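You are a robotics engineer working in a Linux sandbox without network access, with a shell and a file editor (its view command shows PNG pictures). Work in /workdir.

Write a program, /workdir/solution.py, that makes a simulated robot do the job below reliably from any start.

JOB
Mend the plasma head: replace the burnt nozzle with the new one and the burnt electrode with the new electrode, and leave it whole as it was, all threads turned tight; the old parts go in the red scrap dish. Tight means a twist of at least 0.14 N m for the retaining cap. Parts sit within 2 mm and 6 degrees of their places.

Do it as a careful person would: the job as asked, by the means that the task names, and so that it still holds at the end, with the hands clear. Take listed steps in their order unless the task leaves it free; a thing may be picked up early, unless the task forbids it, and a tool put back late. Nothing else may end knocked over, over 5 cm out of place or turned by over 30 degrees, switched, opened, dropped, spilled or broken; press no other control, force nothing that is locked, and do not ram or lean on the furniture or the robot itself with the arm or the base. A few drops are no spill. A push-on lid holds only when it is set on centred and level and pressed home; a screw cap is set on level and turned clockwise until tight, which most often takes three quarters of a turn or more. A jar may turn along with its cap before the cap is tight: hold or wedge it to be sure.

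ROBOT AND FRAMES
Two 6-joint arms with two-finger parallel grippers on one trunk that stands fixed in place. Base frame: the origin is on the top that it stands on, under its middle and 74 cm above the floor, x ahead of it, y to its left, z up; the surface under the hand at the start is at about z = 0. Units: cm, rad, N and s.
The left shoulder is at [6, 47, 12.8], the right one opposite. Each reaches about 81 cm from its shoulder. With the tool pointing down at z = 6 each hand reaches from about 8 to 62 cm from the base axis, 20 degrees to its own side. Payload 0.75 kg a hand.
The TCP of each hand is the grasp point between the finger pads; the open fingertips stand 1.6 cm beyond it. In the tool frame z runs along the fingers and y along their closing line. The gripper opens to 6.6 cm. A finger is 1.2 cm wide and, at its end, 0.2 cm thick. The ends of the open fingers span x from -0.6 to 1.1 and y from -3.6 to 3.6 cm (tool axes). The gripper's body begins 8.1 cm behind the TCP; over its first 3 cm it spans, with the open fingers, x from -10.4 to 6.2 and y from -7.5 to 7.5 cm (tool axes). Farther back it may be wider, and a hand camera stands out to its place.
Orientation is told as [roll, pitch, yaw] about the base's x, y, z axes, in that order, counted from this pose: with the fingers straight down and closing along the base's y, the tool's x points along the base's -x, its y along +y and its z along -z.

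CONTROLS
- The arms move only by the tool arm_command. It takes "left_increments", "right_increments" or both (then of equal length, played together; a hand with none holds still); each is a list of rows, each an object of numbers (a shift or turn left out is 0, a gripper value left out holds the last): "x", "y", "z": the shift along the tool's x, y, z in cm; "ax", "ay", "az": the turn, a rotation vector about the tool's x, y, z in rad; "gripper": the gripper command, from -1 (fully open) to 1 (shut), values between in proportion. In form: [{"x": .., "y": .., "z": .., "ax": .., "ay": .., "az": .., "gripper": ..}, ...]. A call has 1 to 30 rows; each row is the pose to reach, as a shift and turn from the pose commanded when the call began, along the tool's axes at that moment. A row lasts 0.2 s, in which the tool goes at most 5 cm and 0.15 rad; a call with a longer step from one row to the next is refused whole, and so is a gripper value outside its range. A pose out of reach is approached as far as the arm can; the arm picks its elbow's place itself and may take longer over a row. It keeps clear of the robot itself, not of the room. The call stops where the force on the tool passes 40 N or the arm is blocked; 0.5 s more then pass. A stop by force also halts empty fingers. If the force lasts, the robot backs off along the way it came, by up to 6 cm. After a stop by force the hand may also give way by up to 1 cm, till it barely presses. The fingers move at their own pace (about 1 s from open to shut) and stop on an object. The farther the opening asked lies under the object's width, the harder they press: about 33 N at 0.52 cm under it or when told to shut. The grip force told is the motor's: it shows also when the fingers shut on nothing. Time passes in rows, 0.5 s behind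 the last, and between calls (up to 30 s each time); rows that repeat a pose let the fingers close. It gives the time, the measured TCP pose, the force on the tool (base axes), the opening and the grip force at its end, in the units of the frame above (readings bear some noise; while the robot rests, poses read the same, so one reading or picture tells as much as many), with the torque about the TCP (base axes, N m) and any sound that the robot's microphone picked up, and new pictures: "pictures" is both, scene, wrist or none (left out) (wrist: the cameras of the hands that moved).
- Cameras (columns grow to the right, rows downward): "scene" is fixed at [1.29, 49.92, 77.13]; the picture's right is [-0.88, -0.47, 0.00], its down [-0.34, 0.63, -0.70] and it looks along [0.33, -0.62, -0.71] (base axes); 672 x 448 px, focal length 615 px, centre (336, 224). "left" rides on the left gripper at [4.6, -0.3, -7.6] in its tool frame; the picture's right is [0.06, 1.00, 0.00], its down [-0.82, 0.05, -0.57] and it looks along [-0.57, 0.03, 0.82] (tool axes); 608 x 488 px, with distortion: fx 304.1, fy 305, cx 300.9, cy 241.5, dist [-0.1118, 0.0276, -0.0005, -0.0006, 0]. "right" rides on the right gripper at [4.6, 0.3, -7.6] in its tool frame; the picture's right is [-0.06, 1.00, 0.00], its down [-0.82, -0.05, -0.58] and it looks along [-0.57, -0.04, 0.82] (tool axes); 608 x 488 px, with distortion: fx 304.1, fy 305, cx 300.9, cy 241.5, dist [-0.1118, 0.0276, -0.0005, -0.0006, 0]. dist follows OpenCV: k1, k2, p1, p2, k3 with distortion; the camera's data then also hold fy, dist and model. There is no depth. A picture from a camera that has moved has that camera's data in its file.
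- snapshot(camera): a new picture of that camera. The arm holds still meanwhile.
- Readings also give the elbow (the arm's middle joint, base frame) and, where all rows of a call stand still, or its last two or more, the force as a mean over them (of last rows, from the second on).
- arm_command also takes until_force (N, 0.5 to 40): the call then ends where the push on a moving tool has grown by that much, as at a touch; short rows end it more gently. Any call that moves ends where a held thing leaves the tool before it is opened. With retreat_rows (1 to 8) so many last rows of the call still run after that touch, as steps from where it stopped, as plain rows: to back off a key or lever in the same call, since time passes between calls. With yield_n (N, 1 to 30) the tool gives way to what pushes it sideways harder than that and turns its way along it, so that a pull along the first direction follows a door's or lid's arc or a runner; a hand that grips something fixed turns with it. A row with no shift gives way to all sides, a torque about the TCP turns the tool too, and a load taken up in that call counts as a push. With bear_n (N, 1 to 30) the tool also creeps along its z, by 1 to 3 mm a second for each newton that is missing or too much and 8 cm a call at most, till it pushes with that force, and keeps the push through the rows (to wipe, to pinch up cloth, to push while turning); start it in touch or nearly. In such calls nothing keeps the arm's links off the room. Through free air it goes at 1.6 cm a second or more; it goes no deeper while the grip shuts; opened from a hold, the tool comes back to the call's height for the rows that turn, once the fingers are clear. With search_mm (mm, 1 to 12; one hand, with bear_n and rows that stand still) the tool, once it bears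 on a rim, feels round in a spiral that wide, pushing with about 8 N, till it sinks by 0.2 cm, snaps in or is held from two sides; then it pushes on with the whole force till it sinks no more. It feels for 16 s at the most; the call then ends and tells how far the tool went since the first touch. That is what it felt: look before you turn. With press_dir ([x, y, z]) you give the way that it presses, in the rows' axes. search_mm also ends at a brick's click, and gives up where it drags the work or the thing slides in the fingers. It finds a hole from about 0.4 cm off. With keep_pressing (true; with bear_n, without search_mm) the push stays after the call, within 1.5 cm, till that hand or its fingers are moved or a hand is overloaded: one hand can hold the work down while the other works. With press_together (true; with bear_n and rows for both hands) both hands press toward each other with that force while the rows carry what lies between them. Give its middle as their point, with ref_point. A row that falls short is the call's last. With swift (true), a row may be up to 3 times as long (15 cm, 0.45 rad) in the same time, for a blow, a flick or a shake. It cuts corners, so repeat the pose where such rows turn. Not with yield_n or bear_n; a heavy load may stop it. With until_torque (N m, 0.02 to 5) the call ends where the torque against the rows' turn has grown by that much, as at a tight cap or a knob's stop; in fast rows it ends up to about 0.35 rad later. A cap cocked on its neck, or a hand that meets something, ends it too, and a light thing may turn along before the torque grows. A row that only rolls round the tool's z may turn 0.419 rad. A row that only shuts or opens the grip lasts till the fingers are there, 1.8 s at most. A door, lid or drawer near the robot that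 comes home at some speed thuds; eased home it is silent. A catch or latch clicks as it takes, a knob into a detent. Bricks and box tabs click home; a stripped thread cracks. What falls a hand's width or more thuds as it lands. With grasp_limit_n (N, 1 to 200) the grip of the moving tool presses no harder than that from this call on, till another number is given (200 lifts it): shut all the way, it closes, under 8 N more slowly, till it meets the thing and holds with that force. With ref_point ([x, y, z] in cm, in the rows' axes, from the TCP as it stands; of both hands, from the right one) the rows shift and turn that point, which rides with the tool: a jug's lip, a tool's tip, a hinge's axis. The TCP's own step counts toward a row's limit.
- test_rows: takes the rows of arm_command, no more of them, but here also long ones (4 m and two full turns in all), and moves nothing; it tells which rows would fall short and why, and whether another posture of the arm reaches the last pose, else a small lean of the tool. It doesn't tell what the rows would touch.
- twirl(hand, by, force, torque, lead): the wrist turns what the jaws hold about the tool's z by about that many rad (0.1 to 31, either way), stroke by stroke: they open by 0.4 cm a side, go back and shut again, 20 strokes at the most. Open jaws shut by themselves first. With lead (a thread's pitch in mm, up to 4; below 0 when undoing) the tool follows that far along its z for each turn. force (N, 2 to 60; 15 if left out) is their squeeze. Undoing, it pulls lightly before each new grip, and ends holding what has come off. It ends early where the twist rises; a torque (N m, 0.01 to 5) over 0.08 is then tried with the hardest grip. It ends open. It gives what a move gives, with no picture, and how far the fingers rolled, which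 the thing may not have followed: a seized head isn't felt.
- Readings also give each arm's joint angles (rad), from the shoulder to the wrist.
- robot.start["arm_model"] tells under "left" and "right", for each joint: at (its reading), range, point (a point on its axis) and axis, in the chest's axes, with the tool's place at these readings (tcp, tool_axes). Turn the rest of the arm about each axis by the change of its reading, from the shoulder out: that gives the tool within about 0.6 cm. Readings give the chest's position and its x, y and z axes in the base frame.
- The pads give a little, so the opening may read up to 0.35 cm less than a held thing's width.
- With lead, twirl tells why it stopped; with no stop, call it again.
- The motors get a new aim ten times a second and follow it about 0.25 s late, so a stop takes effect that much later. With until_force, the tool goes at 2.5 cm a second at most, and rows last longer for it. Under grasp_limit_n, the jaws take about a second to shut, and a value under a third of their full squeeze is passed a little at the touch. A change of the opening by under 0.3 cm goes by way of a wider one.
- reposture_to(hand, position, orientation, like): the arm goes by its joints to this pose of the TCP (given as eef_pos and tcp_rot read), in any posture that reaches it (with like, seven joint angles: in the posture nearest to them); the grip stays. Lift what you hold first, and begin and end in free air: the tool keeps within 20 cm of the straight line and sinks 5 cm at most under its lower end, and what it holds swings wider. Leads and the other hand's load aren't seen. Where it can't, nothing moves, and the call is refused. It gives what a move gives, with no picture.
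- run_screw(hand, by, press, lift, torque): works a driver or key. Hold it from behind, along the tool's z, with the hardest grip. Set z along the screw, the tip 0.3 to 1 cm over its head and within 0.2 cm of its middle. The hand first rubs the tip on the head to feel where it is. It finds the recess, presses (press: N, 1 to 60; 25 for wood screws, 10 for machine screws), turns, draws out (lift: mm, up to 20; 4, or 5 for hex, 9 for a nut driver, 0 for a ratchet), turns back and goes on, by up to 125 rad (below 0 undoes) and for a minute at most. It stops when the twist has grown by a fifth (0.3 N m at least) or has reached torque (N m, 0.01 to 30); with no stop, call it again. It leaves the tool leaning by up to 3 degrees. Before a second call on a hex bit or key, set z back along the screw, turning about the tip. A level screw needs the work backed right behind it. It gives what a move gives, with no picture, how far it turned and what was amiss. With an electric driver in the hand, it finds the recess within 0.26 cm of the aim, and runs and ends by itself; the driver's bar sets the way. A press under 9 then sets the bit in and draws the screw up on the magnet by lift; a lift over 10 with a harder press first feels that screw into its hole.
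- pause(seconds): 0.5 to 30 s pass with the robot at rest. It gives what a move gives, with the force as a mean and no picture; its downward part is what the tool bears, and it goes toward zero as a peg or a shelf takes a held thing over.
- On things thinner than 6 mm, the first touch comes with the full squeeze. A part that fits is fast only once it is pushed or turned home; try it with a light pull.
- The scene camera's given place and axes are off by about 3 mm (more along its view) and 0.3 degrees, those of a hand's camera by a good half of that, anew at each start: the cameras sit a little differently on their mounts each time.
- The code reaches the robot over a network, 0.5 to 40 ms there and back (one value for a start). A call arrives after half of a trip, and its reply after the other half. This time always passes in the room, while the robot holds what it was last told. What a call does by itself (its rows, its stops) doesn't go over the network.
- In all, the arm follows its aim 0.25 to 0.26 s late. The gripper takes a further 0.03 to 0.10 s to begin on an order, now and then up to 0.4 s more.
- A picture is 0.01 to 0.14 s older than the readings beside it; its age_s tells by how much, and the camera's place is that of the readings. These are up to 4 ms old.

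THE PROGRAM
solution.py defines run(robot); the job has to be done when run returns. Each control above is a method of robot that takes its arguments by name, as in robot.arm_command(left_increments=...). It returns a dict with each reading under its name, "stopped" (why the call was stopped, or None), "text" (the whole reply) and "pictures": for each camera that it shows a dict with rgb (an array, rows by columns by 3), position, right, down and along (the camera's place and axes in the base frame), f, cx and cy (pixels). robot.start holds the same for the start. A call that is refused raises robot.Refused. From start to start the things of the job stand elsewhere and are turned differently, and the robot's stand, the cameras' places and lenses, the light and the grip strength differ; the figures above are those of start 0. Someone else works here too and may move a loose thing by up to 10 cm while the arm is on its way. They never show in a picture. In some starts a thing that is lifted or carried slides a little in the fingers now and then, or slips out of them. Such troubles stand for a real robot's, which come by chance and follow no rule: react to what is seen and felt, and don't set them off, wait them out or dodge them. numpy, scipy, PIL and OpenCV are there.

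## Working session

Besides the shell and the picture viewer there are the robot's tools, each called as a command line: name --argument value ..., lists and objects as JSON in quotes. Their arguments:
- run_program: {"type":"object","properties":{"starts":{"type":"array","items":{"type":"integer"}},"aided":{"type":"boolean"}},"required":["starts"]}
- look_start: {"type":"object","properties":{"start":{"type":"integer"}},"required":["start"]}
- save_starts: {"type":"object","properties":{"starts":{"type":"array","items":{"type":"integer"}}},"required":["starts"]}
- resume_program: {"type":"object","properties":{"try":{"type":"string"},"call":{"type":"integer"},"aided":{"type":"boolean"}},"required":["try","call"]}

Start 0 reads:
clock: 0.0
left_eef_pos: [34.45, 8.45, 25.73]
left_tcp_rot: [0.012, 0.008, 0.0]
left_wrist_force: [1.4, -1.4, 1.1]
left_ft_torque: [0.06, 0.02, 0.04]
left_gripper_width: 6.6
left_finger_force: 0.2
left_joint angles: [0.935, 0.508, 0.0, 0.737, 0.002, 1.913, 0.934]
left_elbow: [17.83, 31.28, 36.16]
right_eef_pos: [31.4, -16.43, 25.94]
right_tcp_rot: [-0.009, 0.007, 0.002]
right_wrist_force: [0.8, 0.2, -0.2]
right_ft_torque: [-0.01, -0.03, 0.03]
right_gripper_width: 6.59
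right_finger_force: 0.0
right_joint angles: [0.878, 0.148, 0.0, 1.279, 0.0, 1.726, 0.876]
right_elbow: [12.57, -39.1, 41.75]
chest position: [0.0, -0.01, 12.8]
chest axes: [[1.0, -0.0002, 0.0], [0.0002, 1.0, 0.0], [0.0, 0.0, 1.0]]
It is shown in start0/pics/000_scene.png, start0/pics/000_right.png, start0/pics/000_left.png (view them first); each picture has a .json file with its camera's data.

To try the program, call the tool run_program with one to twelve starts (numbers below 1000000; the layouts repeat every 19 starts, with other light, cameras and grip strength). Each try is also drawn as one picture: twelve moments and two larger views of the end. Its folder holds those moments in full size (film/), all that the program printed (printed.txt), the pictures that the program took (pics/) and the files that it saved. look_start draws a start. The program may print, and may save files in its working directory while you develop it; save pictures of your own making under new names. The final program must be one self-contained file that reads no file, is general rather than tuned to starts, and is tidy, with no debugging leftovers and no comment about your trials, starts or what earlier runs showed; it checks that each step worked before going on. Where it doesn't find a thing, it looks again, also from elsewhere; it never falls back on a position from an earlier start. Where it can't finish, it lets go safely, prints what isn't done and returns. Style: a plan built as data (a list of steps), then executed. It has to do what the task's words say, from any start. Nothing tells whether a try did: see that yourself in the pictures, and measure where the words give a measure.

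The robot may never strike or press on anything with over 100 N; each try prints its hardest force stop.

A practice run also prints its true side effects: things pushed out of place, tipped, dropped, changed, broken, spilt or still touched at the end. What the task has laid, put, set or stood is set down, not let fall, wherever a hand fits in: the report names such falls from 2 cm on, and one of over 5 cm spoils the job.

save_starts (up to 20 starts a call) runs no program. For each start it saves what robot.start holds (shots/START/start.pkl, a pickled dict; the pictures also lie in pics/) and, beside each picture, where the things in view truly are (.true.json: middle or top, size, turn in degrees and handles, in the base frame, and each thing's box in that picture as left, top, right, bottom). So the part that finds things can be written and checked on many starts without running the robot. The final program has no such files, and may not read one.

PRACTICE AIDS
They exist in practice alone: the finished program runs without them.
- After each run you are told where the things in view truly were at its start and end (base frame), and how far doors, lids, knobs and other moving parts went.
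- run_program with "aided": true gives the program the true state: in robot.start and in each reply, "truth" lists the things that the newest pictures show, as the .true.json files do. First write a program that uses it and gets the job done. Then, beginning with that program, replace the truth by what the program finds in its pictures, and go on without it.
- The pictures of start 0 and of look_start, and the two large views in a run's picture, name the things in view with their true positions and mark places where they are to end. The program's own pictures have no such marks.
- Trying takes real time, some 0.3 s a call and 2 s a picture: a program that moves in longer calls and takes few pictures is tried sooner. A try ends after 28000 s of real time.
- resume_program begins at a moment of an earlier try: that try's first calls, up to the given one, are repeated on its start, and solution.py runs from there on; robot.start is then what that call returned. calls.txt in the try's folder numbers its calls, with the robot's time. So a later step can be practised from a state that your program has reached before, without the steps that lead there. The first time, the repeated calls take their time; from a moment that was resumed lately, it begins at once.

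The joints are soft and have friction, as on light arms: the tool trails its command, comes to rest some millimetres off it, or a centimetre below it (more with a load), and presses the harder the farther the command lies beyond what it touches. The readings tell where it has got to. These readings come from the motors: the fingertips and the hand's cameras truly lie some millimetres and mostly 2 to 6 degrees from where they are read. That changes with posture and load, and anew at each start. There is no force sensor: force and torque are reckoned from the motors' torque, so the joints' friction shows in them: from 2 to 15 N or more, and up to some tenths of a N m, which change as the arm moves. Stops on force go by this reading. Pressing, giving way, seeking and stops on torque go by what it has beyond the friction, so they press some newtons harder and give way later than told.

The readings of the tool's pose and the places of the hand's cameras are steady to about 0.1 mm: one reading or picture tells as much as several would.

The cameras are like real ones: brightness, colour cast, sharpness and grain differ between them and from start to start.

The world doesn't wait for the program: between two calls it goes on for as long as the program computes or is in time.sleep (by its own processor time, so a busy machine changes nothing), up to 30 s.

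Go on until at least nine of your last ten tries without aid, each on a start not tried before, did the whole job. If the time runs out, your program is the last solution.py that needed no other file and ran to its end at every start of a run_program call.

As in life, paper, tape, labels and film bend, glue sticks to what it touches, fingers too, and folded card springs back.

```bash
cd /workdir; ls -laR . | head -50; cat start0/pics/*.json; nproc; free -g; python3 -c "import sys, cv2, numpy, scipy; print(sys.version, cv2.__version__, numpy.__version__, scipy.__version__)"; pip list 2>/dev/null
```

```text
.:
total 16
drwxr-xr-x  4 agent agent 4096 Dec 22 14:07 .
drwxr-xr-x 22 root  root  4096 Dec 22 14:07 ..
drwxr-xr-x  2 agent agent 4096 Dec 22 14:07 pics
drwxr-xr-x  3 agent agent 4096 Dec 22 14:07 start0

./pics:
total 8
drwxr-xr-x 2 agent agent 4096 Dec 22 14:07 .
drwxr-xr-x 4 agent agent 4096 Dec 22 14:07 ..

./start0:
total 12
drwxr-xr-x 3 agent agent 4096 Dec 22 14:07 .
drwxr-xr-x 4 agent agent 4096 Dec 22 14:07 ..
drwxr-xr-x 2 agent agent 4096 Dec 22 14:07 pics

./start0/pics:
total 1160
drwxr-xr-x 2 agent agent   4096 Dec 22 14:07 .
drwxr-xr-x 3 agent agent   4096 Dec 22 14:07 ..
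-rw-r--r-- 1 agent agent    273 Jan  1  1970 000_left.json
-rw-r--r-- 1 agent agent 378474 Jan  1  1970 000_left.png
-rw-r--r-- 1 agent agent    276 Jan  1  1970 000_right.json
-rw-r--r-- 1 agent agent 361618 Jan  1  1970 000_right.png
-rw-r--r-- 1 agent agent    195 Jan  1  1970 000_scene.json
-rw-r--r-- 1 agent agent 421175 Jan  1  1970 000_scene.png
{"position": [29.84, 8.11, 33.42], "right": [-0.0589, 0.9982, 0.0136], "down": [0.8211, 0.0408, 0.5694], "along": [0.5678, 0.0448, -0.822], "f": 304.1, "cx": 300.9, "cy": 241.5, "fy": 305.0, "dist": [-0.1118, 0.0276, -0.0005, -0.0006, 0], "model": "radial", "age_s": 0.035}{"position": [26.87, -16.09, 33.54], "right": [0.0581, 0.9982, -0.0087], "down": [0.8195, -0.0428, 0.5714], "along": [0.57, -0.0403, -0.8207], "f": 304.1, "cx": 300.9, "cy": 241.5, "fy": 305.0, "dist": [-0.1118, 0.0276, -0.0005, -0.0006, 0], "model": "radial", "age_s": 0.045}{"position": [1.29, 49.92, 77.13], "right": [-0.8804, -0.4743, 0.0], "down": [-0.3383, 0.6279, -0.7009], "along": [0.3324, -0.6171, -0.7133], "f": 615.4, "cx": 336.0, "cy": 224.0, "age_s": 0.066}2
               total        used        free      shared  buff/cache   available
Mem:               3           0           3           0           0           3
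Swap:              0           0           0
3.13.15 (main, Aug  5 2026, 12:25:43) [GCC 15.3.0] 4.12.0 2.3.5 1.16.1
```

View /workdir/start0/pics/000_scene.png

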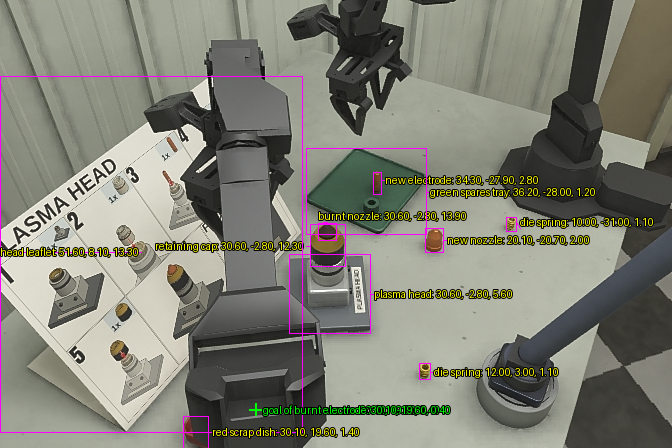

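View /workdir/start0/pics/000_right.png

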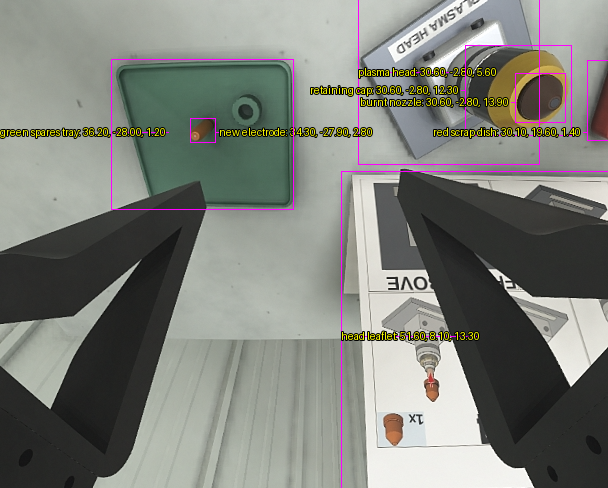

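View /workdir/start0/pics/000_left.png

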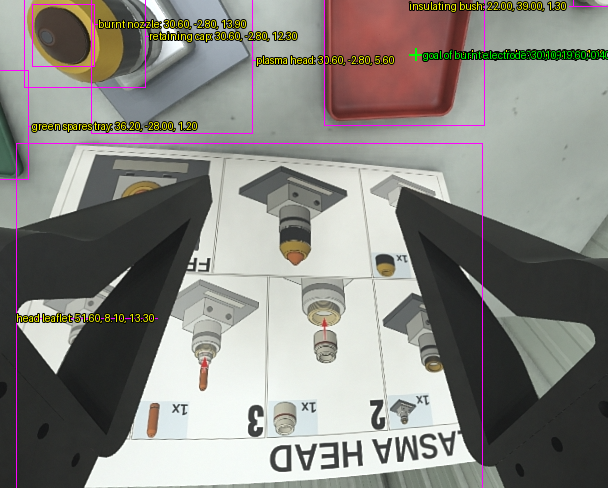

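save_starts --starts '[0,1,2,3,4,5,6,7,8,9,10,11,12,13,14,15,16,17,18]'

```text
shots/0: start.pkl, pics/000_scene.true.json, pics/000_right.true.json, pics/000_left.true.json
shots/1: start.pkl, pics/000_scene.true.json, pics/000_right.true.json, pics/000_left.true.json
shots/2: start.pkl, pics/000_scene.true.json, pics/000_right.true.json, pics/000_left.true.json
shots/3: start.pkl, pics/000_scene.true.json, pics/000_right.true.json, pics/000_left.true.json
shots/4: start.pkl, pics/000_scene.true.json, pics/000_right.true.json, pics/000_left.true.json
shots/5: start.pkl, pics/000_scene.true.json, pics/000_right.true.json, pics/000_left.true.json
shots/6: start.pkl, pics/000_scene.true.json, pics/000_right.true.json, pics/000_left.true.json
shots/7: start.pkl, pics/000_scene.true.json, pics/000_right.true.json, pics/000_left.true.json
shots/8: start.pkl, pics/000_scene.true.json, pics/000_right.true.json, pics/000_left.true.json
shots/9: start.pkl, pics/000_scene.true.json, pics/000_right.true.json, pics/000_left.true.json
shots/10: start.pkl, pics/000_scene.true.json, pics/000_right.true.json, pics/000_left.true.json
shots/11: start.pkl, pics/000_scene.true.json, pics/000_right.true.json, pics/000_left.true.json
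shots/12: start.pkl, pics/000_scene.true.json, pics/000_right.true.json, pics/000_left.true.json
shots/13: start.pkl, pics/000_scene.true.json, pics/000_right.true.json, pics/000_left.true.json
shots/14: start.pkl, pics/000_scene.true.json, pics/000_right.true.json, pics/000_left.true.json
shots/15: start.pkl, pics/000_scene.true.json, pics/000_right.true.json, pics/000_left.true.json
shots/16: start.pkl, pics/000_scene.true.json, pics/000_right.true.json, pics/000_left.true.json
shots/17: start.pkl, pics/000_scene.true.json, pics/000_right.true.json, pics/000_left.true.json
shots/18: start.pkl, pics/000_scene.true.json, pics/000_right.true.json, pics/000_left.true.json
```

```bash
cd /workdir; ls -R shots/0; cat shots/0/pics/000_scene.true.json; echo; python3 -c "
import pickle
d=pickle.load(open('shots/0/start.pkl','rb'))
for k,v in d.items():
    if k=='pictures':
        for c,p in v.items(): print(c,{a:(b if a!='rgb' else b.shape) for a,b in p.items()})
    else: print(k,':',v)
"
```

```text
shots/0:
pics
start.pkl

shots/0/pics:
000_left.json
000_left.png
000_left.true.json
000_right.json
000_right.png
000_right.true.json
000_scene.json
000_scene.png
000_scene.true.json
{"time_s": 0.0, "things": [{"name": "plasma head", "centre": [30.6, -2.8, 5.6], "size": [14.0, 12.0, 11.2], "yaw": -59.0, "tilt": 0, "foot_top_z": [0.0, 11.2], "box": [289, 254, 370, 333]}, {"name": "new electrode", "centre": [34.3, -27.9, 2.8], "size": [1.3, 1.3, 4.6], "yaw": -148.0, "tilt": 0, "foot_top_z": [0.5, 5.1], "box": [373, 172, 381, 194]}, {"name": "new nozzle", "centre": [20.1, -20.7, 2.0], "size": [3.0, 3.0, 4.0], "yaw": 42.0, "tilt": 0, "foot_top_z": [0.0, 4.0], "box": [425, 228, 443, 252]}, {"name": "retaining cap", "centre": [30.6, -2.8, 12.3], "size": [4.9, 4.9, 4.4], "yaw": -59.0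, "tilt": 0, "foot_top_z": [10.1, 14.5], "box": [310, 224, 345, 266]}, {"name": "burnt nozzle", "centre": [30.6, -2.8, 13.9], "size": [3.0, 3.0, 4.0], "yaw": -59.0, "tilt": 0, "foot_top_z": [11.9, 15.9], "box": [318, 223, 336, 240]}, {"name": "red scrap dish", "top": [30.1, 19.6, 0.4], "size": [11.6, 11.6], "yaw": -83.0}, {"name": "head leaflet", "centre": [51.6, 8.1, 13.3], "size": [42.0, 19.3, 26.5], "yaw": -92.0, "tilt": 0, "foot_top_z": [0.0, 26.5], "box": [0, 76, 302, 432]}, {"name": "red scrap dish", "centre": [30.1, 19.6, 1.4], "size": [13.0, 13.0, 2.8], "yaw": -83.0, "tilt": 0, "foot_top_z": [0.0, 2.8], "box": [183, 416, 208, 448]}, {"name": "green spares tray", "centre": [36.2, -28.0, 1.2], "size": [18.0, 16.0, 2.3], "yaw": -94.0, "tilt": 0, "foot_top_z": [0.0, 2.3], "box": [306, 148, 426, 234]}, {"name": "die spring", "centre": [12.0, 3.0, 1.1], "size": [1.4, 1.4, 2.2], "yaw": -85.0, "tilt": 0, "foot_top_z": [0.0, 2.2], "box": [419, 363, 430, 379]}, {"name": "die spring", "centre": [10.0, -31.0, 1.1], "size": [1.4, 1.4, 2.2], "yaw": -99.0, "tilt": 0, "foot_top_z": [0.0, 2.2], "box": [506, 217, 516, 231]}, {"name": "insulating bush", "centre": [22.0, 39.0, 1.3], "size": [5.0, 5.0, 2.6], "yaw": -94.0, "tilt": 0, "foot_top_z": [0.0, 2.6]}]}
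stopped : None
text : clock: 0.0
left_eef_pos: [34.45, 8.45, 25.73]
left_tcp_rot: [0.012, 0.008, 0.0]
left_wrist_force: [1.4, -1.4, 1.1]
left_ft_torque: [0.06, 0.02, 0.04]
left_gripper_width: 6.6
left_finger_force: 0.2
left_joint angles: [0.935, 0.508, 0.0, 0.737, 0.002, 1.913, 0.934]
left_elbow: [17.83, 31.28, 36.16]
right_eef_pos: [31.4, -16.43, 25.94]
right_tcp_rot: [-0.009, 0.007, 0.002]
right_wrist_force: [0.8, 0.2, -0.2]
right_ft_torque: [-0.01, -0.03, 0.03]
right_gripper_width: 6.59
right_finger_force: 0.0
right_joint angles: [0.878, 0.148, 0.0, 1.279, 0.0, 1.726, 0.876]
right_elbow: [12.57, -39.1, 41.75]
chest position: [0.0, -0.01, 12.8]
chest axes: [[1.0, -0.0002, 0.0], [0.0002, 1.0, 0.0], [0.0, 0.0, 1.0]]
clock : 0.0
left_eef_pos : [34.45, 8.45, 25.73]
left_tcp_rot : [0.012, 0.008, 0.0]
left_wrist_force : [1.4, -1.4, 1.1]
left_ft_torque : [0.06, 0.02, 0.04]
left_gripper_width : 6.6
left_finger_force : 0.2
left_joint angles : [0.935, 0.508, 0.0, 0.737, 0.002, 1.913, 0.934]
left_elbow : [17.83, 31.28, 36.16]
right_eef_pos : [31.4, -16.43, 25.94]
right_tcp_rot : [-0.009, 0.007, 0.002]
right_wrist_force : [0.8, 0.2, -0.2]
right_ft_torque : [-0.01, -0.03, 0.03]
right_gripper_width : 6.59
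right_finger_force : 0.0
right_joint angles : [0.878, 0.148, 0.0, 1.279, 0.0, 1.726, 0.876]
right_elbow : [12.57, -39.1, 41.75]
chest position : [0.0, -0.01, 12.8]
chest axes : [[1.0, -0.0002, 0.0], [0.0002, 1.0, 0.0], [0.0, 0.0, 1.0]]
scene {'position': array([ 1.29, 49.92, 77.13]), 'right': array([-0.8804, -0.4743,  0.    ]), 'down': array([-0.3383,  0.6279, -0.7009]), 'along': array([ 0.3324, -0.6171, -0.7133]), 'f': 615.4, 'cx': 336.0, 'cy': 224.0, 'age_s': 0.066, 'rgb': (448, 672, 3)}
right {'position': array([ 26.87, -16.09,  33.54]), 'right': array([ 0.0581,  0.9982, -0.0087]), 'down': array([ 0.8195, -0.0428,  0.5714]), 'along': array([ 0.57  , -0.0403, -0.8207]), 'f': 304.1, 'cx': 300.9, 'cy': 241.5, 'fy': 305.0, 'dist': array([-0.1118,  0.0276, -0.0005, -0.0006,  0.    ]), 'model': 'radial', 'age_s': 0.045, 'rgb': (488, 608, 3)}
left {'position': array([29.84,  8.11, 33.42]), 'right': array([-0.0589,  0.9982,  0.0136]), 'down': array([0.8211, 0.0408, 0.5694]), 'along': array([ 0.5678,  0.0448, -0.822 ]), 'f': 304.1, 'cx': 300.9, 'cy': 241.5, 'fy': 305.0, 'dist': array([-0.1118,  0.0276, -0.0005, -0.0006,  0.    ]), 'model': 'radial', 'age_s': 0.035, 'rgb': (488, 608, 3)}
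arm_model : {'left': {'at': [0.93497, 0.50859, 0.0, 0.73635, 0.00105, 1.91288, 0.93375], 'range': [[-3.05433, 3.05433], [-1.81514, 1.22173], [0.0, 0.0], [0.03491, 3.10669], [-3.05433, 3.05433], [-1.8326, 2.19911], [-3.05433, 3.05433]], 'point': [[6.0, 47.0, -4.8], [6.0, 47.0, 0.0], [6.0, 47.0, 0.0], [17.76, 31.06, 23.31], [29.01, 15.82, 29.71], [34.64, 8.2, 32.91], [34.53, 8.33, 22.44]], 'axis': [[0.0, 0.0, -1.0], [0.8046, 0.5938, 0.0], [0.0, 0.0, 0.0], [0.8046, 0.5938, 0.0], [-0.5626, 0.7622, -0.3202], [0.8048, 0.5936, -0.0009], [0.0103, -0.0124, 0.9999]], 'slides': [False, False, False, False, False, False, False], 'tcp': [34.44, 8.44, 12.94], 'tool_axes': [[-1.0, 0.0006, 0.0095], [0.0008, 0.9999, 0.0124], [-0.0095, 0.0124, -0.9999]]}, 'right': {'at': [0.8779, 0.14748, 0.0, 1.27898, -0.00035, 1.727, 0.87581], 'range': [[-3.05433, 3.05433], [-1.81514, 1.22173], [0.0, 0.0], [0.03491, 3.10669], [-3.05433, 3.05433], [-1.8326, 2.19911], [-3.05433, 3.05433]], 'point': [[6.0, -47.0, -4.8], [6.0, -47.0, 0.0], [6.0, -47.0, 0.0], [12.58, -39.07, 28.8], [25.22, -23.85, 31.68], [31.55, -16.23, 33.12], [31.47, -16.33, 22.64]], 'axis': [[0.0, 0.0, 1.0], [-0.7694, 0.6388, 0.0], [0.0, 0.0, 0.0], [-0.7694, 0.6388, 0.0], [0.6322, 0.7614, 0.1438], [-0.7693, 0.6388, -0.0003], [-0.0074, -0.0093, -0.9999]], 'slides': [False, False, False, False, False, False, False], 'tcp': [31.41, -16.42, 13.14], 'tool_axes': [[-1.0, -0.0012, 0.0066], [-0.0013, 1.0, -0.0093], [-0.0066, -0.0093, -0.9999]]}}
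```

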